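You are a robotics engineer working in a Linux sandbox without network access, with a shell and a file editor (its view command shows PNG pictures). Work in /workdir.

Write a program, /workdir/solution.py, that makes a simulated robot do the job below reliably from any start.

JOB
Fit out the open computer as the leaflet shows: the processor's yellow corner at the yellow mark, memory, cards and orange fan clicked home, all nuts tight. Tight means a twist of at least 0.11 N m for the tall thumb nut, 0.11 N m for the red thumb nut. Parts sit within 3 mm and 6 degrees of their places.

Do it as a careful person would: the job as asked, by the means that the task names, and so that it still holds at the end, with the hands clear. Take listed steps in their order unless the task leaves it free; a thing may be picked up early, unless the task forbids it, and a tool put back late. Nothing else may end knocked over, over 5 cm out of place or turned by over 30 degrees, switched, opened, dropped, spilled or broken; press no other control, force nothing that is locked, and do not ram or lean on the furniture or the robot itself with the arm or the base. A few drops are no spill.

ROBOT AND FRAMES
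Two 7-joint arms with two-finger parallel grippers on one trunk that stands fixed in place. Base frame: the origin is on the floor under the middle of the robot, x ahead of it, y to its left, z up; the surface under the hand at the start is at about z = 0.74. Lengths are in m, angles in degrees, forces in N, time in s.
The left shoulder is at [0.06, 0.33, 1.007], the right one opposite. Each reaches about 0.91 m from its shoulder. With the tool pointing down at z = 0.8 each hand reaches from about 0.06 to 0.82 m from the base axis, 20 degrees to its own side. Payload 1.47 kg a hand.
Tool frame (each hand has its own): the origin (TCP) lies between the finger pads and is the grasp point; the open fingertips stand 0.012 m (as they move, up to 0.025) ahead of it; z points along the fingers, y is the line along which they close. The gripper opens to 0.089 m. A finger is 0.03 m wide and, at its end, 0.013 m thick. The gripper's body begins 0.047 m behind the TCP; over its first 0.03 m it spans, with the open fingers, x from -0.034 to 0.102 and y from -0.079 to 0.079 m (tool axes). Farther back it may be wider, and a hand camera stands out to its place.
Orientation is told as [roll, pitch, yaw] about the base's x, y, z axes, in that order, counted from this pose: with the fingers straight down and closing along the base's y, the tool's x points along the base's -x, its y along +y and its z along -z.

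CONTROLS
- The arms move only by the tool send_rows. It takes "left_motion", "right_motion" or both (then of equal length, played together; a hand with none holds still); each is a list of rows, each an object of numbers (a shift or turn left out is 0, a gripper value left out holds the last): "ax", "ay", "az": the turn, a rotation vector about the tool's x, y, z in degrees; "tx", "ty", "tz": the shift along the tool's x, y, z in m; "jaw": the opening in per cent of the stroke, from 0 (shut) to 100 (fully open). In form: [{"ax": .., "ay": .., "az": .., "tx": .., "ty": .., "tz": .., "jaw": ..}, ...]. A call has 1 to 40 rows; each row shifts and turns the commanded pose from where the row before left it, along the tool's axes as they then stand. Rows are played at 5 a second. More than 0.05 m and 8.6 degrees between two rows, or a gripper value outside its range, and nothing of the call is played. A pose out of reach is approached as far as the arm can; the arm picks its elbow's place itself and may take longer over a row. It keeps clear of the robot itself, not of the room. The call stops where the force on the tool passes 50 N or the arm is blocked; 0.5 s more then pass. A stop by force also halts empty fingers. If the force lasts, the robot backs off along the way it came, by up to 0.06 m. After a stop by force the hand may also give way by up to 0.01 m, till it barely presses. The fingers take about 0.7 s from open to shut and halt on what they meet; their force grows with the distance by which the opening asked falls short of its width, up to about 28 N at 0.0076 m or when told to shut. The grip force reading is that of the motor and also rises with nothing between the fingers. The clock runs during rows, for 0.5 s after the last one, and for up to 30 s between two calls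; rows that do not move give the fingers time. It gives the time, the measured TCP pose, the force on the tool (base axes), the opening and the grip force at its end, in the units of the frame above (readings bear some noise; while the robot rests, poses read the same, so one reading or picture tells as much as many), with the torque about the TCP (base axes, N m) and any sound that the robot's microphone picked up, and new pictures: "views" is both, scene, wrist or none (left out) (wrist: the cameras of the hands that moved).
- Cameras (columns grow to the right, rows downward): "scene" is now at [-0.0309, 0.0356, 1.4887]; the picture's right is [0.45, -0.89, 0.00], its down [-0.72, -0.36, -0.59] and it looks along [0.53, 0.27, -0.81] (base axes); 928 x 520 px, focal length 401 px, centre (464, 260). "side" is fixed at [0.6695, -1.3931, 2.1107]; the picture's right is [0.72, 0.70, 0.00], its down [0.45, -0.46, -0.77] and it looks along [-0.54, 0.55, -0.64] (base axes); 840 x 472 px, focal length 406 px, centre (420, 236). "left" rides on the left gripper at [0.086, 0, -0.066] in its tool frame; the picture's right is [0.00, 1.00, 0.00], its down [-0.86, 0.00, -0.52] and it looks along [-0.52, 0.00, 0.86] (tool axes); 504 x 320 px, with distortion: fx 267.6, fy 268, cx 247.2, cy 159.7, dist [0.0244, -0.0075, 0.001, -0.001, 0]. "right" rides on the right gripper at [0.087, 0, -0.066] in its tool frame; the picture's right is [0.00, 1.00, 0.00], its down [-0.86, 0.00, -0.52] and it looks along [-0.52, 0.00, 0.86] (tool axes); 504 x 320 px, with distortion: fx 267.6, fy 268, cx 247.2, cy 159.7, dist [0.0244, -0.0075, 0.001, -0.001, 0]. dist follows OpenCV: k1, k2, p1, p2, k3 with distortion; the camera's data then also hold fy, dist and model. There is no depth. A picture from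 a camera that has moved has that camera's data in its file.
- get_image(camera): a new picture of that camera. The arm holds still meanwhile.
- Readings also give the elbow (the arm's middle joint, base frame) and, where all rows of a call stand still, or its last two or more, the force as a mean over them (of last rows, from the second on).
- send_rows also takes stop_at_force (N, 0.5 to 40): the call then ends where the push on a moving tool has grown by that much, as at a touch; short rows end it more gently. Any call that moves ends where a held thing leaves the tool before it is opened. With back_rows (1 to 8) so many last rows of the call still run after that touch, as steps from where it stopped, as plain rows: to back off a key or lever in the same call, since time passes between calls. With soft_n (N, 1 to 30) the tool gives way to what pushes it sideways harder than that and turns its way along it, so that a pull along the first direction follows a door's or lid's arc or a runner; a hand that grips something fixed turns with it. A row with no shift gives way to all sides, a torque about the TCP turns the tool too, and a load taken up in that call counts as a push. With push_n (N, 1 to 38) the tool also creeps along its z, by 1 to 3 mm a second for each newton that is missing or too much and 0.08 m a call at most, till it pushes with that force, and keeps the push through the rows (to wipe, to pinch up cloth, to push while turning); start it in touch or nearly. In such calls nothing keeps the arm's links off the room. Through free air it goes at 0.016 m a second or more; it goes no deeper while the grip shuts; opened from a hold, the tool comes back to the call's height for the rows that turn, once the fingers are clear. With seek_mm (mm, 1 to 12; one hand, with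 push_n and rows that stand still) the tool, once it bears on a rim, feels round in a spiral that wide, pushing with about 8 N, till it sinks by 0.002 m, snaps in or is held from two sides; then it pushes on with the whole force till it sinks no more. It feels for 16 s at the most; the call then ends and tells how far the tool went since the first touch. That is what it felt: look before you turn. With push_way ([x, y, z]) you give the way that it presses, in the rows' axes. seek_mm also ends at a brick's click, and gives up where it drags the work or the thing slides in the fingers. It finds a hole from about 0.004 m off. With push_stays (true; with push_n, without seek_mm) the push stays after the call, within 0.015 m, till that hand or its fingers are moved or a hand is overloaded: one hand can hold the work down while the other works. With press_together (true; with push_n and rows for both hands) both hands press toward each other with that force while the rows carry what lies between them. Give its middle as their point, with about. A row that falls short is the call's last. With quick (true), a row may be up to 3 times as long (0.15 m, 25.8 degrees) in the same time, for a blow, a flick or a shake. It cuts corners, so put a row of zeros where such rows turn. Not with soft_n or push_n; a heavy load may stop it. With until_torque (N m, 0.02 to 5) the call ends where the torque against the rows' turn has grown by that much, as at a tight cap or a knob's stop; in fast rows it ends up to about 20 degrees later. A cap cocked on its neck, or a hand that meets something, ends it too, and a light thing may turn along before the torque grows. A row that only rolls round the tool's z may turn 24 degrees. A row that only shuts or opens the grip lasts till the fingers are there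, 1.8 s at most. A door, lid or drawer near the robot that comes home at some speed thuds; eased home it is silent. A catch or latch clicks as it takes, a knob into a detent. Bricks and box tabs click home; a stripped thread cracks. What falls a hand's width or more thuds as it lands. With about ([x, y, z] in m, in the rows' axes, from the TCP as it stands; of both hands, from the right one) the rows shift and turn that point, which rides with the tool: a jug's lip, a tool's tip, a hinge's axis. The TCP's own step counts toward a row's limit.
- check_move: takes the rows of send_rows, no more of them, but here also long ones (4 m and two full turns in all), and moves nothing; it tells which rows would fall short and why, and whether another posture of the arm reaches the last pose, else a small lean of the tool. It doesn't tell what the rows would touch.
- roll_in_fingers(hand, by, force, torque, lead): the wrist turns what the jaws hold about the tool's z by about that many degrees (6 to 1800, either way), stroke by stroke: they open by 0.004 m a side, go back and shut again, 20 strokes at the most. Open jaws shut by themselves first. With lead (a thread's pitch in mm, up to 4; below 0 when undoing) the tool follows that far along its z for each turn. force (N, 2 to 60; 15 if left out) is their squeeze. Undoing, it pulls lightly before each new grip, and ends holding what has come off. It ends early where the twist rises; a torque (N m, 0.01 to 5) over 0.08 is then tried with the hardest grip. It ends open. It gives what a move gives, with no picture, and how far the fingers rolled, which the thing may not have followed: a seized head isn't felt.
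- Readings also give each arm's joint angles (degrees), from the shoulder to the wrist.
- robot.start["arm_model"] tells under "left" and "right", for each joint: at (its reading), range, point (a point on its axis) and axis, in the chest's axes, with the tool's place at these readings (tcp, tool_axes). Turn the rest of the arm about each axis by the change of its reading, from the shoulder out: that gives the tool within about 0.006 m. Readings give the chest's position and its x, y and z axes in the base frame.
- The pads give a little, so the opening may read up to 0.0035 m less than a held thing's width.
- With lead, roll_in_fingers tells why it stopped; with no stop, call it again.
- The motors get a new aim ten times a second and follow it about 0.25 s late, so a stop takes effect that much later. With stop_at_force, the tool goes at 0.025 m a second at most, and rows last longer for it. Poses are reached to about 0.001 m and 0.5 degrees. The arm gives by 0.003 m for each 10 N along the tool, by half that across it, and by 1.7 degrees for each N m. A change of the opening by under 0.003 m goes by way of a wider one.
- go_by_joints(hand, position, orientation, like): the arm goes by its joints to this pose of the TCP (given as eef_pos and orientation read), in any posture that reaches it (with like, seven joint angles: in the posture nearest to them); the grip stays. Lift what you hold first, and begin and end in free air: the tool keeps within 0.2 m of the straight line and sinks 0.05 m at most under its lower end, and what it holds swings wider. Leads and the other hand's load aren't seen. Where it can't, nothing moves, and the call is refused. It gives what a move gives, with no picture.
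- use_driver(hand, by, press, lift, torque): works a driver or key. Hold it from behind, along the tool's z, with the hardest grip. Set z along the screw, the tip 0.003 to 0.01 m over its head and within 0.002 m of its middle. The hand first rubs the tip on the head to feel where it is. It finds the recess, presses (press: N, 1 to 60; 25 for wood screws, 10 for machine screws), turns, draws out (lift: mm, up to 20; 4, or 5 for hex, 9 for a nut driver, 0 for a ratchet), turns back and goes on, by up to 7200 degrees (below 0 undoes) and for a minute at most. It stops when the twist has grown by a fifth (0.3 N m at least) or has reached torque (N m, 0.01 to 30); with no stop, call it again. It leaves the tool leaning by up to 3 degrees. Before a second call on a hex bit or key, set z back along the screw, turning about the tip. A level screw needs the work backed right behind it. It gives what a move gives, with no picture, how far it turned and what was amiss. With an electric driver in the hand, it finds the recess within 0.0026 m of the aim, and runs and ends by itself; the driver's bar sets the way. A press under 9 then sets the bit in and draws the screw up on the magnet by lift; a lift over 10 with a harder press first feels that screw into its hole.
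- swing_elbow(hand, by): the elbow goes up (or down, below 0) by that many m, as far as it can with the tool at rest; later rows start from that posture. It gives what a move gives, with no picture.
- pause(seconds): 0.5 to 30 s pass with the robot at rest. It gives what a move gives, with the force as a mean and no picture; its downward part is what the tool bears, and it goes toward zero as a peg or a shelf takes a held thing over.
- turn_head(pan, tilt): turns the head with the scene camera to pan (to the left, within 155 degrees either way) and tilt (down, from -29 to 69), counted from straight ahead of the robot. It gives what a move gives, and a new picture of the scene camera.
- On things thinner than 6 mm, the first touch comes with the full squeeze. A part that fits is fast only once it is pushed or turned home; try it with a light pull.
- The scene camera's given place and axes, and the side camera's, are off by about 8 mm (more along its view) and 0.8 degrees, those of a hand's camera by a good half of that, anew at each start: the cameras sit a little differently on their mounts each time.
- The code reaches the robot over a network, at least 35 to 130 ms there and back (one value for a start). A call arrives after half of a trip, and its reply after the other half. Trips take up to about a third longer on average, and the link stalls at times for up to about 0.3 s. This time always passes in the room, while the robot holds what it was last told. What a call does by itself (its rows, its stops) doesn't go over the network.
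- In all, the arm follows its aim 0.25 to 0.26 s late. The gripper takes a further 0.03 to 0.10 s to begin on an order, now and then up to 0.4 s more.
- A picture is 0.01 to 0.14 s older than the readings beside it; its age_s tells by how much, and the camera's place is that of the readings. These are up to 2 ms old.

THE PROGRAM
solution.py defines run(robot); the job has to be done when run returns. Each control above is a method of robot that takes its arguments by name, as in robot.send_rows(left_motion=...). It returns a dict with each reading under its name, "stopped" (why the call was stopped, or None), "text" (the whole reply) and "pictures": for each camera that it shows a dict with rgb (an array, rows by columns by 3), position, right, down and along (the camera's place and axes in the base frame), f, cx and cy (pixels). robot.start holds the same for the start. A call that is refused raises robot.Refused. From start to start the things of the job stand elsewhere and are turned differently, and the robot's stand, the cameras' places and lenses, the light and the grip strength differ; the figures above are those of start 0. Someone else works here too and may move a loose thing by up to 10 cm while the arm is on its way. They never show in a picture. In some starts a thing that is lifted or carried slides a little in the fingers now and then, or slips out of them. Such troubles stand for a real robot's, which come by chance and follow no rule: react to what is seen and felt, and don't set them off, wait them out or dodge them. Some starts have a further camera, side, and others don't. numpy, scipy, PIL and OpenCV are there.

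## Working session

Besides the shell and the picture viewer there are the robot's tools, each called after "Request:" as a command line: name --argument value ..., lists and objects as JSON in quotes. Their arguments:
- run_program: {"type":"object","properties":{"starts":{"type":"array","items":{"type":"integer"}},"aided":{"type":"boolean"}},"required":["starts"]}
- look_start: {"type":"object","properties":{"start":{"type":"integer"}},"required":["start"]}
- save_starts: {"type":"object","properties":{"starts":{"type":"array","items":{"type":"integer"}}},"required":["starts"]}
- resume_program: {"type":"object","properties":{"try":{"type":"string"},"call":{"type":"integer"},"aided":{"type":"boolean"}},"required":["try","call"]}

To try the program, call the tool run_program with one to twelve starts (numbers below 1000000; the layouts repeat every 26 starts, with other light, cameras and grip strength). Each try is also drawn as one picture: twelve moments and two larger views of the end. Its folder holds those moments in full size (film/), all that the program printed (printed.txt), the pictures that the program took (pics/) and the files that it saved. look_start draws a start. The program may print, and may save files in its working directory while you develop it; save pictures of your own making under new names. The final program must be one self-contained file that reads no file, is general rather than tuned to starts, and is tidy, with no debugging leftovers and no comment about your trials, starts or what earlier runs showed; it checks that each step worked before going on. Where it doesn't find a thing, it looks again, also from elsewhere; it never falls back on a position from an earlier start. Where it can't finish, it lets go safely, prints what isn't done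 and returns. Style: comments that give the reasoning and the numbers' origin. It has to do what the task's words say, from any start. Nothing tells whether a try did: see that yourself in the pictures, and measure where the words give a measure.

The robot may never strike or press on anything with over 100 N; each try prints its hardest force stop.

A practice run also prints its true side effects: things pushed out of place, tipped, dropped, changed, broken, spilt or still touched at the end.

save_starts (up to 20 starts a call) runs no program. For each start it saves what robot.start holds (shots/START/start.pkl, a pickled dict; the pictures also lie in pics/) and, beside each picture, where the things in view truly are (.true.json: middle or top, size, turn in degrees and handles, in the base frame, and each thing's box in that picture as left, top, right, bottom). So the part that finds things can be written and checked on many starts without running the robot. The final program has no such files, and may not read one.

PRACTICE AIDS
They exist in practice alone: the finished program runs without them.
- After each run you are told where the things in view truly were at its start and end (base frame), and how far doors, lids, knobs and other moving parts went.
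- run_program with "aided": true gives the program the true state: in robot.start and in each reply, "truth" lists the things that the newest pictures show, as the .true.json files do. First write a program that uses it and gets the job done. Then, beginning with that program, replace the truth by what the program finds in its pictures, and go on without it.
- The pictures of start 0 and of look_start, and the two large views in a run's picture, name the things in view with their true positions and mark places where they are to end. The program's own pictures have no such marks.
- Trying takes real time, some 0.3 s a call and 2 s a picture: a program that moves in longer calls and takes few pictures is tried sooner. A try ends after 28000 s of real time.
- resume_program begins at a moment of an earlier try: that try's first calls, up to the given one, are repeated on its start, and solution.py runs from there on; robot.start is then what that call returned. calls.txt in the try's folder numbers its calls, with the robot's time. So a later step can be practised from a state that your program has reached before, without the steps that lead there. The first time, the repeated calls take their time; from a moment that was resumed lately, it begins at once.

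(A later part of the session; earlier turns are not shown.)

```bash
cd /workdir && cat src/00* src/10* src/20*
```

```text
"""Fit out the open computer as its leaflet shows.

Every thing on the table has a model made of a few coloured solids.  The hand
cameras are calibrated on the case, the models are fitted to their pictures, and
the same models keep the grippers clear of everything.  Each part is then taken
home in a loop of look, plan, act and check, so a part that was moved, has slid
or has fallen is simply found and planned for again.

Lengths are in mm and poses are 4 x 4 matrices; only class Hand speaks to the
robot, in its metres.
"""
import itertools

import cv2
import numpy as np
from scipy.spatial.transform import Rotation

cv2.setNumThreads(1)
TABLE = 740.0  # height of the table top, from the task
X, Y, Z = np.eye(3)
RANDOM = np.random.default_rng(0)
# ------------------------------------------------------------------ geometry

def pose(position=(0, 0, 0), turn=(0, 0, 0)):
    """Pose(s) from position(s) and rotation vector(s) in degrees."""
    position, turn = np.broadcast_arrays(np.asarray(position, float), np.asarray(turn, float))
    T = np.zeros(position.shape[:-1] + (4, 4))
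    rotation = Rotation.from_rotvec(turn.reshape(-1, 3).copy(), degrees=True)
    T[..., :3, :3] = rotation.as_matrix().reshape(turn.shape[:-1] + (3, 3))
    T[..., :3, 3] = position
    T[..., 3, 3] = 1
    return T


def spin(axis, degrees):
    return pose(turn=np.multiply.outer(degrees, axis))


def frame(z, y, position=(0, 0, 0)):
    """The pose whose z and y axes are the given perpendicular unit vectors."""
    T = pose(position)
    T[:3, :3] = np.column_stack([np.cross(y, z), y, z])
    return T


def inverse(T):
    out = T.copy()
    out[..., :3, :3] = np.swapaxes(T[..., :3, :3], -1, -2)
    out[..., :3, 3] = -np.einsum('...ji,...j->...i', T[..., :3, :3], T[..., :3, 3])
    return out


def apply(T, points):
    """Points (n, 3) carried by one pose or by each of a stack of poses."""
    return points @ np.swapaxes(T[..., :3, :3], -1, -2) + T[..., None, :3, 3]


def shifted(T, by):
    out = T.copy()
    out[..., :3, 3] += by
    return out


def nudged(T, step):
    """Pose(s) shifted by step[:3] and turned in place by step[3:], in base axes."""
    out = pose(turn=step[..., 3:]) @ T
    out[..., :3, 3] = T[..., :3, 3] + step[..., :3]
    return out


def turn_of(T):
    """Rotation vector(s) of pose(s), in degrees."""
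    flat = Rotation.from_matrix(T[..., :3, :3].reshape(-1, 3, 3)).as_rotvec(degrees=True)
    return flat.reshape(T.shape[:-2] + (3,))


def difference(T, start):
    """The step by which nudged() takes `start` to T."""
    return np.append((T - start)[:3, 3], turn_of(T @ inverse(start)))


def norm(v):
    return np.sqrt(np.einsum('...i,...i', v, v))


def unit(v):
    return v / (norm(v)[..., None] + 1e-12)


def angle(a, b):
    """Angle between unit vectors, in degrees."""
    return np.degrees(np.arccos(np.clip(np.sum(a * b, -1), -1, 1)))


BOX, ROD, WEDGE = range(3)


class Solids:
    """Boxes, rods (round about their z) and wedges (the half of a box at its -x -y corner)."""

    def __init__(self, T, half, kind, paint):
        self.T, self.half, self.kind, self.paint = T, half, kind, paint

    @staticmethod
    def join(many):
        return Solids(*(np.concatenate([getattr(s, name) for s in many])
                        for name in ('T', 'half', 'kind', 'paint')))

    def __getitem__(self, which):
        return Solids(self.T[which], self.half[which], self.kind[which], self.paint[which])

    def __len__(self):
        return len(self.half)

    def at(self, T):
        return Solids(T @ self.T, self.half, self.kind, self.paint)

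    def corners(self):
        signs = np.array(list(itertools.product((-1, 1), repeat=3)))
        return apply(self.T, signs * self.half[:, None])

    def contain(self, points):
        """Whether each point lies inside any of the solids."""
        p = apply(inverse(self.T), points) / self.half[:, None]
        kind = self.kind[:, None]
        return ((np.abs(p).max(-1) < 1) & ((kind != ROD) | (norm(p[..., :2]) < 1))
                & ((kind != WEDGE) | (p[..., 0] + p[..., 1] < 0))).any(0)


def cast(rays, solids):
    """Depth and index (-1 for none) of the first solid on each ray (x, y, 1) from the origin."""
    depth, index = np.full(len(rays), 1e6), np.full(len(rays), -1)
    if not len(rays):
        return depth, index
    # Only rays within the bounds of a solid's projected corners are tested against it.
    corners = solids.corners()
    ahead = corners[..., 2] > 1
    flat = corners[..., :2] / np.maximum(corners[..., 2:], 1)
    low, high = flat.min(1).astype(np.float32), flat.max(1).astype(np.float32)
    x, y = rays[:, 0].astype(np.float32), rays[:, 1].astype(np.float32)
    near = np.flatnonzero(ahead.any(1) & (low[:, 0] < x.max()) & (high[:, 0] > x.min())
                          & (low[:, 1] < y.max()) & (high[:, 1] > y.min()))
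    low, high = low[near], high[near]
    s, r = np.nonzero((x > low[:, :1]) & (x < high[:, :1]) & (y > low[:, 1:]) & (y < high[:, 1:]))
    s = near[s]
    # In a solid's own frame, scaled to the unit cube, a ray is o + t d.
    back = (inverse(solids.T)[:, :3] / solids.half[:, :, None]).transpose(1, 2, 0)
    o = back[:, 3][:, s]
    d = back[:, 0][:, s] * x[r] + back[:, 1][:, s] * y[r] + back[:, 2][:, s] + 1e-12
    middle, reach = -o / d, 1 / np.abs(d)
    enter, leave = (middle - reach).max(0), (middle + reach).min(0)
    k = np.flatnonzero(solids.kind[s] == ROD)
    a = d[0, k] ** 2 + d[1, k] ** 2
    b = -(o[0, k] * d[0, k] + o[1, k] * d[1, k]) / a
    root = np.sqrt(np.maximum(b * b - (o[0, k] ** 2 + o[1, k] ** 2 - 1) / a, 0))
    enter[k], leave[k] = np.maximum(enter[k], b - root), np.minimum(leave[k], b + root)
    k = np.flatnonzero(solids.kind[s] == WEDGE)
    slope = d[0, k] + d[1, k]
    cut = -(o[0, k] + o[1, k]) / slope
    enter[k] = np.where(slope < 0, np.maximum(enter[k], cut), enter[k])
    leave[k] = np.where(slope > 0, np.minimum(leave[k], cut), leave[k])
    k = np.flatnonzero((enter < leave) & (enter > 0))
    np.minimum.at(depth, r[k], enter[k])
    k = k[enter[k] == depth[r[k]]]
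    index[r[k]] = s[k]
    return depth, index


def clearance(moving, poses, fixed, sweep=(0, 0, 0), enough=30.0):
    """For each pose, the gap between `moving` put there and `fixed` (below 0: overlap).

    All solids count as boxes, and `moving` is smeared along its `sweep` vector (base axes).
    The gap is the widest along the 15 separating axes, and is told up to `enough`.
    """
    poses = poses.reshape(-1, 4, 4)
    out = np.full(len(poses), float(enough))
    sweep = np.broadcast_to(np.asarray(sweep, float) / 2, (len(poses), 3))
    T = poses[:, None] @ moving.T
    centre = T[..., :3, 3] + sweep[:, None]
    extent = np.einsum('pmij,mj->pmi', np.abs(T[..., :3, :3]), moving.half) + np.abs(sweep[:, None])
    other = np.einsum('fij,fj->fi', np.abs(fixed.T[:, :3, :3]), fixed.half) + enough
    near = np.ones(centre.shape[:2] + (len(fixed),), bool)
    for i in range(3):
        near &= np.abs(centre[..., i, None] - fixed.T[:, i, 3]) < extent[..., i, None] + other[:, i]
    pairs = np.argwhere(near)
    for first in range(0, len(pairs), 20000):  # in pieces, to bound the memory
        p, m, f = pairs[first:first + 20000].T
        into = np.swapaxes(fixed.T[f, :3, :3], 1, 2)
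        R = (into @ T[p, m, :3, :3]).transpose(1, 2, 0)
        c = np.einsum('nij,nj->in', into, centre[p, m] - fixed.T[f, :3, 3])
        s = np.einsum('nij,nj->in', into, sweep[p])
        a, b, A = fixed.half[f].T, moving.half[m].T, np.abs(R)
        gap = np.maximum((np.abs(c) - np.abs(s) - a - (A * b).sum(1)).max(0),
                         (np.abs((R * c[:, None]).sum(0)) - np.abs((R * s[:, None]).sum(0))
                          - b - (A * a[:, None]).sum(0)).max(0))
        for i, j in itertools.product(range(3), repeat=2):
            u, v, x, y = (i + 1) % 3, (i + 2) % 3, (j + 1) % 3, (j + 2) % 3
            wide = (np.abs(c[v] * R[u, j] - c[u] * R[v, j]) - np.abs(s[v] * R[u, j] - s[u] * R[v, j])
                    - a[u] * A[v, j] - a[v] * A[u, j] - b[x] * A[i, y] - b[y] * A[i, x])
            length = np.hypot(R[u, j], R[v, j])
            gap = np.maximum(gap, np.where(length > 0.05, wide / np.maximum(length, 0.05), -1e6))
        np.minimum.at(out, p, gap)
    return out
# -------------------------------------------------------------------- models
# All sizes were measured in the hand cameras' pictures.  A part's frame has its origin in
# the middle of the part and, when the part is home, the axes of the case.

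# A paint looks different where it faces up and where it faces sideways, so it has two shades.
SHADES, SIDE = 30, 1
(ANY, CLOTH, GREEN, BLUE, RED, YELLOW, ORANGE, WOOD, BLACK, DARK, METAL, WHITE, TEAL, GOLD,
 PRINT) = range(0, SHADES, 2)


def box(paint, x, y, z, kind=BOX):
    """Each extent is (from, to), or one number for that much to either side of 0."""
    ends = np.array([sorted(e) if np.ndim(e) else (-e, e) for e in (x, y, z)], float)
    return Solids(pose(ends.mean(1))[None], np.diff(ends).T / 2, np.array([kind]), np.array([paint]))


def rod(paint, radius, x, y, z):
    """The one coordinate that is given as (from, to) names the axis."""
    axis = [np.ndim(e) for e in (x, y, z)].index(1)
    solid = box(paint, radius, radius, np.ptp((x, y, z)[axis]) / 2, ROD)
    return solid.at(pose([np.mean(e) for e in (x, y, z)], (90 * Y, 90 * X, 0 * Z)[axis]))


def tray(paint, x, y, z, wall):
    """Four walls, given by their outer faces."""
    return Solids.join([box(paint, (x[0], x[0] + wall), y, z), box(paint, (x[1] - wall, x[1]), y, z),
                        box(paint, x, (y[0], y[0] + wall), z), box(paint, x, (y[1] - wall, y[1]), z)])


def edges_of(half, kind):
    """Points and directions along the edges of one solid, about 4 mm apart."""
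    if kind == ROD:
        turn = np.linspace(0, 2 * np.pi, int(8 + half[0]), endpoint=False)
        c, s = np.cos(turn), np.sin(turn)
        return [np.column_stack([c * half[0], s * half[0], 0 * c + z, -s, c, 0 * c])
                for z in (-half[2], half[2])]
    ring = [(-1, -1), (1, -1), (1, 1), (-1, 1)] if kind == BOX else [(-1, -1), (1, -1), (-1, 1)]
    lines = [((*a, z), (*b, z)) for a, b in zip(ring, ring[1:] + ring[:1]) for z in (-1, 1)]
    out = []
    for a, b in half * np.array(lines + [((*a, -1), (*a, 1)) for a in ring]):
        count = int(min(norm(b - a) / 4 + 0.3, 20))
        share = (np.arange(count)[:, None] + 1) / (count + 1)
        out.append(np.hstack([a + share * (b - a), np.tile(unit(b - a), (count, 1))]))
    return out


def skin_of(solids, count):
    """Points spread evenly over the outside: places, normals, paints and the area of each."""
    faces = 4 * solids.half.prod(1, keepdims=True) / solids.half
    pick = np.searchsorted(np.cumsum(faces) / faces.sum(), RANDOM.random(20 * count))
    which, axis = np.divmod(pick, 3)
    normal = np.eye(3)[axis] * RANDOM.choice((-1, 1), (len(pick), 1))
    p = np.where(normal != 0, normal, RANDOM.uniform(-1, 1, normal.shape))
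    curved = (solids.kind[which] == ROD) & (axis < 2)
    p[curved, :2] = normal[curved, :2] = unit(p[curved, :2])
    R = solids.T[which, :3, :3]
    normal = np.einsum('nij,nj->ni', R, normal)
    p = np.einsum('nij,nj->ni', R, p * solids.half[which]) + solids.T[which, :3, 3]
    keep = np.flatnonzero(solids.contain(p - 0.02 * normal) & ~solids.contain(p + 0.02 * normal))
    area = 2 * faces.sum() * len(keep) / len(p)
    # Farthest-point thinning spreads them much more evenly than chance would.
    spots, chosen = np.hstack([p, 5 * normal])[keep], [0]
    gap = norm(spots - spots[0])
    while len(chosen) < min(count, len(keep)):
        chosen.append(gap.argmax())
        gap = np.minimum(gap, norm(spots - spots[chosen[-1]]))
    keep = keep[chosen]
    return p[keep], normal[keep], solids.paint[which[keep]], area / len(keep)


class Model:
    """The solids of a thing, with sample points on their edges and on their outside."""

    def __init__(self, name, solids, points=160, loose=True, yaw=180):
        self.name, self.solids, self.loose, self.yaw = name, Solids.join(solids), loose, yaw
        edges = [np.vstack(edges_of(h, k)) for h, k in zip(self.solids.half, self.solids.kind)]
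        self.edge_point = np.vstack([apply(T, e[:, :3]) for T, e in zip(self.solids.T, edges)])
        self.edge_way = np.vstack([e[:, 3:] @ T[:3, :3].T for T, e in zip(self.solids.T, edges)])
        self.skin, self.normal, self.paint, self.area = skin_of(self.solids, points)
        self.shades = np.union1d(self.paint, self.paint + SIDE)
        self.corners = self.solids.corners().reshape(-1, 3)
        self.radius = norm(self.corners).max()
        # Turned about its first solid, which is its most striking one, it looks much the same.
        pivot = pose(self.solids.T[0, :3, 3])
        turns = [0 * Z, 180 * Z, 180 * X, 180 * Y, 90 * Z, -90 * Z, 90 * X, -90 * X]
        self.lookalikes = pivot @ pose(turn=turns[:8 if loose else 1 + yaw // 180]) @ inverse(pivot)


def fitting(paint, x, y, top):
    """A glossy block on the board; its sides mirror the board's green."""
    return Solids.join([box(GREEN, x, y, (12, top - 2)), box(paint, x, y, (top - 2, top))])


SOCKET = (-81, 7.6)
CASE = Model('case', [
    box(METAL, (-165.5, 153), 135, (0, 7)),
    box(GREEN, (-162.5, 36.2), (-126, 76.2), (7, 11.7)),
    *(box(METAL, (-165.5, 153), (133.3 * s, 135.2 * s), (7, 25.2)) for s in (-1, 1)),
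    box(METAL, (-165.5, -163.8), 135.2, (7, 93.6)),
    box(BLACK, (153, 165), 134.5, (0, 93.6)),
    Solids.join([
        box(BLACK, 22.4, 22.4, (12, 14)), box(GOLD, 16.35, 16.35, (14, 14.2)),
        *(box(BLACK, (11, 22.2), (20, 22.2), (12, 19)).at(spin(Z, a)) for a in (0, 90, 180, 270)),
        *(box(BLACK, (20, 22.2), (11, 22.2), (12, 19)).at(spin(Z, a)) for a in (0, 90, 180, 270)),
        *(rod(paint, 2.3, x, 0, z) for x in (-50, 50) for paint, z in ((GREEN, (12, 31)), (METAL, (31, 33))))
    ]).at(pose((*SOCKET, 0))),
    box(YELLOW, (-115.5, -97.3), (-26.8, -8.7), (11.7, 12.2), WEDGE),
    *(rod(paint, 2.6, -111 + 12 * k, 55.8, z) for k in range(6) for paint, z in ((GREEN, (12, 20)), (METAL, (20, 21)))),
    *(fitting(BLUE, (x - 4.55, x + 4.55), (-62.6, 77.7), 18.5) for x in (-1.7, 22.3)),
    fitting(WHITE, (-126.7, -35.2), (-73.2, -64.2), 18.4),
    fitting(WHITE, (-126.7, -97.3), (-117.3, -108.3), 18.4),
    fitting(DARK, (-20.2, 14), (-115.5, -86.4), 17.8),
    fitting(METAL, (-163.8, -152.2), (-41.3, 60.5), 29.5),
    *(tray(BLACK, (40.7, 148), (y - 8.4, y + 8.4), (7, 32), 2.6) for y in (45.7, 69.7, 93.7)),
    *(box(BLACK, (43, 146), (y - 6, y + 6), (7, 7.1)) for y in (45.7, 69.7, 93.7)),
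    *(tray(BLACK, (105.3, 137.4), (y - 33.7, y + 33.7), (7, 27.2), 2.8) for y in (-16.4, -92.9)),
    *(rod(METAL, radius, 66.3, y, z) for y in (21.5, 117.9) for radius, z in ((4.4, (7, 77)), (2.5, (77, 93)))),
    tray(METAL, (-160, -1.7), (77.8, 126), (7, 24), 3)], points=700, loose=False)

PROCESSOR = Model('processor', [
    box(GREEN, 19, 19, (-2.25, -0.75)), box(METAL, 16.5, 16.5, (-0.75, 2.25)),
    box(YELLOW, (-16.3, -3.8), (-16.3, -3.8), (2, 2.3), WEDGE)])
SINK = Model('heat sink', [
    box(METAL, 27, 27, (-11, 17.6)), box(METAL, 60, 9, (-12.5, -10.5)), box(ORANGE, 18, 18, (-17.5, -12.5)),
    *(rod(BLACK, 2.6, x, 0, (-12.55, -10.45)) for x in (-50, 50))])
TALL_NUT = Model('tall thumb nut', [
    rod(GOLD, 8.7, 0, 0, (12, 23)), rod(GOLD, 5.1, 0, 0, (-23.5, 12)), rod(BLACK, 2.5, 0, 0, (-23.55, -22))])
RED_NUT = Model('red thumb nut', [
    rod(RED, 10.5, 0, 0, (-0.6, 9.5)), rod(RED, 6.6, 0, 0, (-10, -0.6)), rod(BLACK, 2.5, 0, 0, (-10.05, -9))])
TOP_FAN = Model('orange fan', [box(BLACK, 29.7, 29.7, (-9.5, 9.2)), rod(ORANGE, 27, 0, 0, (0, 9.4))])
MEMORY = Model('memory stick', [
    box(BLUE, 3.1, 66.2, (-9, 16.5)), box(GREEN, 0.8, 66.2, (-16.5, -9)),
    box(WHITE, 3.15, 20.5, (-3, 9.8))])
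GRAPHICS = Model('graphics card', [
    box(RED, (-72, 73), (4.8, 6.4), (-24.6, 27.7)), box(GOLD, (-33.9, 49.1), (4.8, 6.4), (-32, -24.6)),
    box(METAL, (-73, -72), (-8.7, 8), (-24.6, 32)), box(RED, (-42, 52), (-8.3, 4.8), (-20, 24.6)),
    rod(BLACK, 18.5, 4.7, (-8.4, 0), 2)])
NETWORK = Model('network card', [
    box(GREEN, (-35.5, 36.5), (4.8, 6.4), (-24.6, 28)), box(GOLD, (2, 23.2), (4.8, 6.4), (-32, -24.6)),
    box(METAL, (-36.5, -35.5), (-8.7, 8), (-24.6, 32)), box(DARK, (-1.9, 24), (-1.6, 4.8), (-2.4, 23.3)),
    box(METAL, (-35.5, -17.7), (-7.8, 4.8), (-12.3, 1.2))])
CASE_FAN = Model('case fan', [box(BLACK, 12.2, 29.5, 29.6), rod(METAL, 11.5, (-12.4, 12.4), 0, 0)])
DISK = Model('disk drive', [
    box(METAL, 50, 4.7, 35), box(WHITE, 36, 4.75, (-20, 13)), box(TEAL, 36, 4.75, (13, 25))])
BAR = Model('clamp bar', [box(YELLOW, 9, 60, 5), *(rod(BLACK, 2.8, 0, y, (-5.05, 5.05)) for y in (-48.2, 48.2))])
SUPPLY = Model('power supply', [box(DARK, 74.8, 20, 41), box(WHITE, 35.5, 20.05, (-12.7, 27))])

RACK = Model('rack', [
    box(WOOD, 143.5, 80.5, (0, 10.5)),
    *(box(WOOD, (x - 4.5, x + 4.5), 70, (10, 18.5)) for x in (-126.5, -84.5)),
    *(box(WOOD, (x - 8, x + 8), (46 * s, 63 * s), (10, 30)) for x in (-126.5, -84.5) for s in (-1, 1)),
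    box(WOOD, (-46, -37), (-15.5, 18.5), (10, 18.5)), box(WOOD, (-57, -38), (45.5, 56.5), (10, 19)),
    box(WOOD, (-4, 5), 48, (10, 18.5)), box(WOOD, (-14, -6), 41, (10, 23)),
    *(box(WOOD, (x - 8.5, x + 8.5), 54, (10, 25.7)) for x in (42.3, 84.3, 126.3))], points=300, loose=False)
PEG_BOARD = Model('peg board', [box(WOOD, 110, 24.8, (0, 9.7)), box(WOOD, (75, 95.5), 10, (9.7, 18))], loose=False)
LEAFLET = Model('leaflet', [
    box(WHITE, (0, 4), 209, (4, 340)).at(spin(Y, 30)), box(PRINT, (-0.1, 1), 200, (13, 330)).at(spin(Y, 30)),
    box(WHITE, (0, 180), 209, (0, 4))], points=400, loose=False, yaw=15)
# Where parts normally stand in the rack; a search begins there as well as everywhere else.
RACK_SLOTS = {MEMORY: pose([(-126.8, 0, 28), (-84.8, 0, 28)]), NETWORK: pose([(-48.8, 13, 44)], -90 * Z),
              GRAPHICS: pose([(-6.2, 7.5, 44)], -90 * Z), DISK: pose([(x, 0, 47) for x in (42.5, 84.5, 126.5)], 90 * Z)}


def fingertip(width):
    """How far the fingertips stand ahead of the TCP; they swing on 55 mm links."""
    return np.sqrt(55 ** 2 - (width / 2 - 9.035) ** 2) - 30.039


def fingers(width):
    y, tip = width / 2, fingertip(width)
    one = Solids.join([box(ANY, 16, (y, y + 6), (tip - 41, tip)), box(ANY, 9, (y, y + 12.5), (tip - 41, tip - 5)),
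                       box(ANY, 15, (y, y + 17), (tip - 52, tip - 38)),
                       box(ANY, 15, (y, y + 30), (tip - 70, tip - 52))])
    return Solids.join([one, one.at(spin(Z, 180))])


PALM = Solids.join([box(ANY, (-27, 36), 51, (-155, -47)), box(ANY, 8, 85, (-90, -44)),
                    box(ANY, (-57, -27), 17, (-120, -84)), rod(ANY, 42, 0, 0, (-270, -155))])
CAMERA = Solids.join([box(ANY, (73, 111), 21, (-100, -67)), box(ANY, (36, 90), 17, (-128, -95))])
```

```bash
cd /workdir && cat src/25* src/30* src/35*
```

```text
# -------------------------------------------------------------------- colours
PALETTE = [
    (CLOTH, 0.90, (-0.18, 0.11, 4.84), (0.02, 0.02, 0.24)),
    (CLOTH, 0.10, (-0.18, 0.05, 4.00), (0.04, 0.05, 0.45)),
    (CLOTH + SIDE, 1.00, (-0.18, 0.11, 4.83), (0.02, 0.02, 0.23)),
    (GREEN, 0.41, (-0.70, -0.47, 4.11), (0.12, 0.08, 0.28)),
    (GREEN, 0.35, (-0.98, -0.70, 4.15), (0.08, 0.08, 0.21)),
    (GREEN, 0.24, (-0.38, -0.26, 4.41), (0.17, 0.11, 0.29)),
    (GREEN + SIDE, 0.74, (-0.49, -0.57, 3.59), (0.26, 0.23, 0.33)),
    (GREEN + SIDE, 0.26, (-0.08, -0.08, 4.57), (0.07, 0.06, 0.27)),
    (BLUE, 0.49, (-0.69, 0.59, 4.48), (0.13, 0.04, 0.25)),
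    (BLUE, 0.28, (-0.45, 0.49, 4.58), (0.11, 0.08, 0.31)),
    (BLUE, 0.23, (-0.68, 0.84, 3.67), (0.18, 0.14, 0.30)),
    (BLUE + SIDE, 0.61, (0.04, 0.24, 3.24), (0.17, 0.22, 0.46)),
    (BLUE + SIDE, 0.39, (-0.53, 0.66, 3.74), (0.28, 0.17, 0.43)),
    (RED, 1.00, (1.21, -0.21, 4.29), (0.15, 0.06, 0.19)),
    (RED + SIDE, 1.00, (1.25, -0.23, 3.78), (0.26, 0.16, 0.36)),
    (YELLOW, 0.69, (0.13, -1.51, 4.88), (0.02, 0.26, 0.17)),
    (YELLOW, 0.31, (0.10, -0.82, 5.03), (0.04, 0.20, 0.18)),
    (YELLOW + SIDE, 0.52, (0.21, -0.93, 3.57), (0.12, 0.45, 0.37)),
    (YELLOW + SIDE, 0.48, (0.13, -1.30, 4.69), (0.04, 0.40, 0.34)),
    (ORANGE, 0.43, (0.96, -0.67, 4.31), (0.14, 0.16, 0.32)),
    (ORANGE, 0.39, (0.68, -0.35, 4.84), (0.07, 0.12, 0.23)),
    (ORANGE, 0.19, (1.32, -0.18, 3.28), (0.39, 0.19, 0.36)),
    (ORANGE + SIDE, 0.44, (0.94, -0.68, 4.35), (0.13, 0.15, 0.30)),
    (ORANGE + SIDE, 0.38, (0.68, -0.35, 4.83), (0.07, 0.11, 0.22)),
    (ORANGE + SIDE, 0.18, (1.28, -0.23, 3.31), (0.37, 0.22, 0.37)),
    (WOOD, 0.47, (0.22, -0.44, 4.66), (0.03, 0.07, 0.19)),
    (WOOD, 0.30, (0.28, -0.61, 4.33), (0.04, 0.08, 0.24)),
    (WOOD, 0.23, (0.44, -0.56, 3.60), (0.08, 0.16, 0.34)),
    (WOOD + SIDE, 0.51, (0.44, -0.52, 3.41), (0.11, 0.21, 0.40)),
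    (WOOD + SIDE, 0.36, (0.23, -0.48, 4.29), (0.05, 0.11, 0.31)),
    (WOOD + SIDE, 0.13, (0.02, -0.08, 4.28), (0.08, 0.11, 0.31)),
    (BLACK, 0.54, (0.05, -0.08, 3.75), (0.05, 0.05, 0.37)),
    (BLACK, 0.46, (-0.01, 0.00, 4.38), (0.04, 0.04, 0.27)),
    (BLACK + SIDE, 1.00, (-0.01, -0.03, 3.10), (0.09, 0.09, 0.51)),
    (DARK, 0.81, (-0.03, 0.02, 4.55), (0.03, 0.03, 0.30)),
    (DARK, 0.19, (0.00, -0.06, 3.93), (0.05, 0.05, 0.27)),
    (DARK + SIDE, 0.72, (-0.10, 0.04, 3.61), (0.06, 0.05, 0.47)),
    (DARK + SIDE, 0.28, (0.10, -0.17, 3.81), (0.07, 0.10, 0.45)),
    (METAL, 0.72, (-0.02, -0.05, 4.85), (0.03, 0.04, 0.32)),
    (METAL, 0.28, (0.05, -0.19, 3.75), (0.05, 0.08, 0.45)),
    (METAL + SIDE, 0.45, (-0.06, -0.02, 4.45), (0.06, 0.08, 0.32)),
    (METAL + SIDE, 0.30, (-0.03, -0.19, 4.05), (0.08, 0.10, 0.35)),
    (METAL + SIDE, 0.25, (0.24, -0.32, 3.85), (0.25, 0.16, 0.29)),
    (WHITE, 0.80, (-0.01, -0.06, 5.07), (0.03, 0.03, 0.21)),
    (WHITE, 0.20, (0.03, -0.17, 4.33), (0.04, 0.07, 0.33)),
    (WHITE + SIDE, 0.80, (0.00, -0.05, 4.78), (0.03, 0.04, 0.34)),
    (WHITE + SIDE, 0.20, (0.05, -0.13, 4.08), (0.08, 0.11, 0.36)),
    (TEAL, 0.73, (-1.16, -0.01, 3.99), (0.17, 0.03, 0.20)),
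    (TEAL, 0.27, (-0.47, -0.07, 4.09), (0.27, 0.05, 0.30)),
    (TEAL + SIDE, 0.73, (-1.15, -0.01, 4.00), (0.17, 0.03, 0.20)),
    (TEAL + SIDE, 0.27, (-0.47, -0.07, 4.09), (0.27, 0.05, 0.30)),
    (GOLD, 0.48, (0.19, -1.26, 4.57), (0.03, 0.14, 0.17)),
    (GOLD, 0.30, (0.25, -1.64, 4.50), (0.03, 0.14, 0.18)),
    (GOLD, 0.22, (0.01, -0.66, 4.54), (0.14, 0.13, 0.38)),
    (GOLD + SIDE, 0.72, (0.16, -1.21, 3.99), (0.09, 0.24, 0.23)),
    (GOLD + SIDE, 0.28, (0.01, -0.52, 4.20), (0.06, 0.25, 0.23)),
]
CLOTH_COLOUR = np.array([100, 122, 138.0])  # pictures are balanced so that the table has this colour


def features(rgb):
    """Log red over green, log blue over green and log brightness; the 10 tames the grain of the dark."""
    c = np.log(rgb + 10.0)
    return np.stack([c[..., 0] - c[..., 1], c[..., 2] - c[..., 1], np.log(rgb.mean(-1) + 10.0)], -1)


def likelihoods():
    """For each of 64 ** 3 colours and each shade: log of how much likelier it is there than anywhere."""
    levels = np.arange(64, dtype=np.float32) * 4 + 1.5
    f = features(np.stack(np.meshgrid(levels, levels, levels, indexing='ij'), -1).reshape(-1, 3))
    density = np.full((SHADES, len(f)), 1e-4, np.float32)
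    for shade, share, mean, spread in PALETTE:
        density[shade] += share / np.prod(spread) * (1 + norm((f - mean) / spread) ** 2 / 8) ** -5.5
    density[:CLOTH] = density[CLOTH:PRINT].mean(0)
    density[PRINT:] = density[GREEN:PRINT].max(0) / 1.5  # the leaflet and the room have every colour
    return np.log(0.98 * density / density[ANY] + 0.02).T.astype(np.float16, order='C')


LIKE = likelihoods()


def colour_codes(rgb):
    c = np.clip(rgb, 0, 255).astype(np.int32) >> 2
    return c[..., 0] << 12 | c[..., 1] << 6 | c[..., 2]
# --------------------------------------------------------------------- seeing

class Thing:
    """A model and where it is: in the base frame or, while a hand holds it, in that tool's."""

    def __init__(self, model, T=None):
        self.model, self.T, self.hand = model, T, None
        self.seat = None  # its pose in the case's frame, once it is built in
        self.last = None  # where it was before it was lost
        self.sure = False  # whether its pose is good enough to grip it by
        self.failed = []  # hands and grips that came to nothing

    def lose(self):
        self.last, self.T, self.seat, self.sure = self.T, None, None, False

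    def place(self, tools):
        return self.T if self.hand is None else tools[self.hand] @ self.T


def solids_of(things):
    """The solids of those things that lie in a known place."""
    return Solids.join([t.model.solids.at(t.T) for t in things if t.T is not None and t.hand is None])


class View:
    """One picture of a hand camera, freed of distortion, with both tools as they then stood."""

    def __init__(self, picture, hand, tools, grippers, mount):
        self.hand, self.tools, self.grippers, self.mount = hand, tools, grippers, mount
        self.focal = np.array([picture['f'], picture['fy']])
        self.centre = np.array([picture['cx'], picture['cy']])
        K = np.diag([*self.focal, 1.0])
        K[:2, 2] = self.centre
        self.size = np.array(picture['rgb'].shape[1::-1])
        maps = cv2.initUndistortRectifyMap(K, np.array(picture['dist']), None, K, tuple(self.size), cv2.CV_32FC1)
        self.rgb = cv2.remap(np.ascontiguousarray(picture['rgb']), *maps, cv2.INTER_CUBIC,
                             borderMode=cv2.BORDER_REPLICATE)
        self.gain = np.ones(3)

    @property
    def camera(self):
        return self.tools[self.hand] @ self.mount

    def project(self, points):
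        """Pixels of points given in the camera's frame."""
        return points[..., :2] / np.maximum(points[..., 2:], 1) * self.focal + self.centre

    def inside(self, pixels, border=0):
        room = np.minimum(pixels, self.size - 1 - pixels) - border
        return np.minimum(room[..., 0], room[..., 1]) >= 0

    def may_show(self, middle, radius):
        """Whether a ball in the camera's frame reaches into the picture."""
        slack = radius * self.focal[0] / np.maximum(middle[..., 2:], 1)
        return (middle[..., 2] > 20) & self.inside(self.project(middle), -slack)

    def scene(self, things):
        """The solids of the things and grippers in the camera's frame, and whose each one is."""
        many = [t.model.solids.at(t.place(self.tools)) for t in things] + [self.grippers]
        return Solids.join(many).at(inverse(self.camera)), np.repeat(range(len(many)), list(map(len, many)))

    def rays(self, pixels):
        return np.column_stack([(pixels - self.centre) / self.focal, np.ones(len(pixels))])

    def render(self, pixels, solids):
        """Depth, index and shade of the solid at each pixel."""
        rays, back = self.rays(pixels), inverse(solids.T)
        depth, hit = cast(rays, solids)
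        p = (np.einsum('nij,nj->ni', back[hit, :3, :3], rays * depth[:, None]) + back[hit, :3, 3]) / solids.half[hit]
        normal = p * ((np.abs(p) > 0.999) | ((solids.kind[hit] == ROD) & (np.abs(p[:, 2]) < 0.999))[:, None] * (X + Y > 0))
        up = np.einsum('ni,ni->n', normal, (back[:, :3, :3] @ self.camera[2, :3])[hit])
        return depth, hit, np.where(hit < 0, ANY, solids.paint[hit] + (up < 0.55))

    def grid(self, step):
        """Every step-th pixel: its place and its colour as the camera gave it."""
        pixels = np.stack(np.meshgrid(*(np.arange(0, n, step) for n in self.size)), -1)
        return pixels.reshape(-1, 2), self.rgb[::step, ::step].reshape(-1, 3).astype(float)


def balance(views):
    """Gains that give the table its standard colour: it is the commonest blue-grey ahead of the robot."""
    found = []
    for view in views:
        pixels, colours = view.grid(4)
        rays = view.rays(pixels) @ view.camera[:3, :3].T
        spots = view.camera[:3, 3] + rays * (TABLE - view.camera[2, 3]) / np.minimum(rays[:, 2:], -1e-3)
        f = features(colours)
        found.append(colours[(np.abs(spots[:, :2] - (600, 330)) < (200, 430)).all(1)
                             & (np.abs(f - (-0.18, 0.08, 4.7)) < (0.15, 0.14, 0.9)).all(1)])
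    found = np.vstack(found)
    tint = features(found)[:, :2]
    return CLOTH_COLOUR / np.median(found[norm(tint - np.median(tint, 0)) < 0.04], 0)
def outline(view, thing, solids, owner):
    """The thing's edges that show in the view between two shades: points, normals and the shades."""
    model, T = thing.model, inverse(view.camera) @ thing.place(view.tools)
    points, ways = [apply(T, model.edge_point)], [model.edge_way @ T[:3, :3].T]
    rods = model.solids[model.solids.kind == ROD].at(T)
    axis, middle, radius = rods.T[:, :3, 2], rods.T[:, :3, 3], rods.half[:, :1]
    side = np.cross(axis, middle)
    sine = np.minimum(radius / (norm(side)[:, None] + 1e-9), 1)
    for sign, share in itertools.product((-1, 1), (-0.8, -0.4, 0, 0.4, 0.8)):  # where sight grazes a rod
        out = sign * np.sqrt(1 - sine ** 2) * unit(side) + sine * np.cross(axis, unit(side))
        points.append(middle + radius * out + share * rods.half[:, 2:] * axis)
        ways.append(axis)
    points, ways = np.vstack(points), np.vstack(ways)
    pixels = view.project(points)
    along = view.project(points + 0.1 * ways) - pixels
    keep = np.flatnonzero((points[:, 2] > 20) & view.inside(pixels, 6)
                          & (norm(along) * points[:, 2] > 0.025 * view.focal[0]))
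    keep = keep[cast(view.rays(pixels[keep]), solids)[0] > points[keep, 2] - 0.7]
    points, pixels, normals = points[keep], pixels[keep], unit(along[keep])[:, ::-1] * (1, -1)
    probes = pixels + np.array([-0.3, -1.8, 0.3, 1.8])[:, None, None] * normals
    _, hit, shades = (a.reshape(4, -1) for a in view.render(probes.reshape(-1, 2), solids))
    keep = ((shades[0] == shades[1]) & (shades[2] == shades[3]) & (shades[0] != shades[2])
            & (np.append(owner, -1)[hit] != owner[-1]).all(0))
    return apply(inverse(T), points[keep]), normals[keep], shades[::2, keep]


def find_edges(view, pixels, normals, shades, reach):
    """How far along each normal, up to `reach` pixels, the picture has that edge, and how clearly."""
    steps = np.arange(-reach - 3, reach + 4)
    line = pixels[:, None] + steps[:, None] * normals[:, None]
    aside = normals[:, None, ::-1] * (1, -1)
    colour = sum(cv2.remap(view.rgb, (line + k * aside).astype(np.float32), None, cv2.INTER_LINEAR,
                           borderMode=cv2.BORDER_REPLICATE) * (view.gain / 3) for k in (-1, 0, 1))
    slope = norm(colour[:, 2:] - colour[:, :-2])[:, 1:-1]
    codes = colour_codes(colour)
    lean = np.clip(LIKE[codes, shades[0][:, None]].astype(float) - LIKE[codes, shades[1][:, None]], -3, 3)
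    change = (lean[:, :-6] + lean[:, 1:-5] - lean[:, 5:-1] - lean[:, 6:]) / 2
    before, peak, after = slope[:, :-2], slope[:, 1:-1], slope[:, 2:]
    clear = ((peak >= before) & (peak > after)) * peak ** 2 / (peak ** 2 + 15 ** 2) / (1 + np.exp(1.5 - change))
    pick = np.arange(len(pixels)), (clear / (1 + (steps[3:-3] / reach) ** 2)).argmax(1)
    fraction = (after - before)[pick] / (2 * (2 * peak - before - after)[pick] + 1e-6)
    return steps[3:-3][pick[1]] + np.clip(fraction, -0.5, 0.5), clear[pick]


LOOSE = np.array([10, 10, 10, 10, 10, 10.0])
PLUMB = np.array([10, 10, 10, 0.002, 0.002, 10])
LEVEL = np.array([10, 10, 0.01, 0.002, 0.002, 10])
READING = 0.55  # scatter of a position reading, measured


def fit(things, views, others, spreads=None, reaches=(6, 4, 3, 2), shaky=False, calibrate=False):
    """Move the things until their edges lie on those in the views (Gauss-Newton).

    `spreads` tell how far each thing may be from where it now is (mm and degrees).  With
    `shaky` each view may shift by the noise of its reading, and with `calibrate` the
    camera's mount is fitted too.  Returns each thing's share of edges that were met.
    """
    count, first = len(things), [t.T for t in things]
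    known = things + [t for t in others if t not in things and t.T is not None]
    spread = np.concatenate([*(spreads or [LOOSE] * count), [5, 5, 5, 1, 1, 1] if calibrate else [1e-4] * 6,
                             [READING if shaky else 1e-4] * 3 * len(views)])
    moved = np.zeros(len(spread))
    for reach in reaches:
        seen = []
        for v, view in enumerate(views):
            solids, owner = view.scene(known)
            seen += [(k, v, *outline(view, t, solids, owner)) for k, t in enumerate(things)]
        for _ in range(2):
            met, H, g = np.zeros((2, count)), np.diag(spread ** -2.0), -moved / spread ** 2
            for k, v, points, normals, shades in seen:
                if not len(points):
                    continue
                view, thing = views[v], things[k]
                T = thing.place(view.tools)
                p = apply(inverse(view.camera) @ T, points)
                miss, clear = find_edges(view, view.project(p), normals, shades, reach)
                weight = clear / (1 + (3 * miss / reach) ** 2) ** 2
                met[:, k] += np.sum((np.abs(miss) < 1) & (clear > 0.2)), len(points)
                pull = normals * view.focal / p[:, 2:]  # pixels along the normal for each mm
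                pull = np.column_stack([pull, -np.sum(pull * p[:, :2], 1) / p[:, 2]])
                world = pull @ view.camera[:3, :3].T
                own = world @ (T @ inverse(thing.T))[:3, :3]
                tool = -pull @ view.mount[:3, :3].T
                J = np.hstack([own, np.radians(np.cross(points @ thing.T[:3, :3].T, own)),
                               tool, np.radians(np.cross(p @ view.mount[:3, :3].T, tool)),
                               -world * (thing.hand != view.hand)])
                at = np.r_[6 * k:6 * k + 6, 6 * count:6 * count + 6, 6 * count + 6 + 3 * v + np.arange(3)]
                H[np.ix_(at, at)] += J.T @ (J * weight[:, None])
                g[at] += J.T @ (weight * miss)
            for k, thing in enumerate(things):  # what is nearly on the table rests on it, if only by a corner
                if thing.hand is None and thing.model.loose and (height := lowest(thing.model, thing.T) - TABLE) < 1.5:
                    J = (lowest(thing.model, nudged(thing.T, np.eye(6) / 2)) - lowest(thing.model, nudged(thing.T, -np.eye(6) / 2)))
                    H[6 * k:6 * k + 6, 6 * k:6 * k + 6] += 20 * np.outer(J, J)
                    g[6 * k:6 * k + 6] -= 20 * height * J
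            moved += (step := np.linalg.solve(H, g))
            for k, thing in enumerate(things):
                thing.T = nudged(first[k], moved[6 * k:6 * k + 6])
            if calibrate:
                views[0].mount[:] = nudged(views[0].mount, step[6 * count:6 * count + 6])
            for view, shift in zip(views, step[6 * count + 6:].reshape(-1, 3)):
                view.tools[view.hand][:3, 3] += shift
    return met[0] / (met[1] + 5)
```

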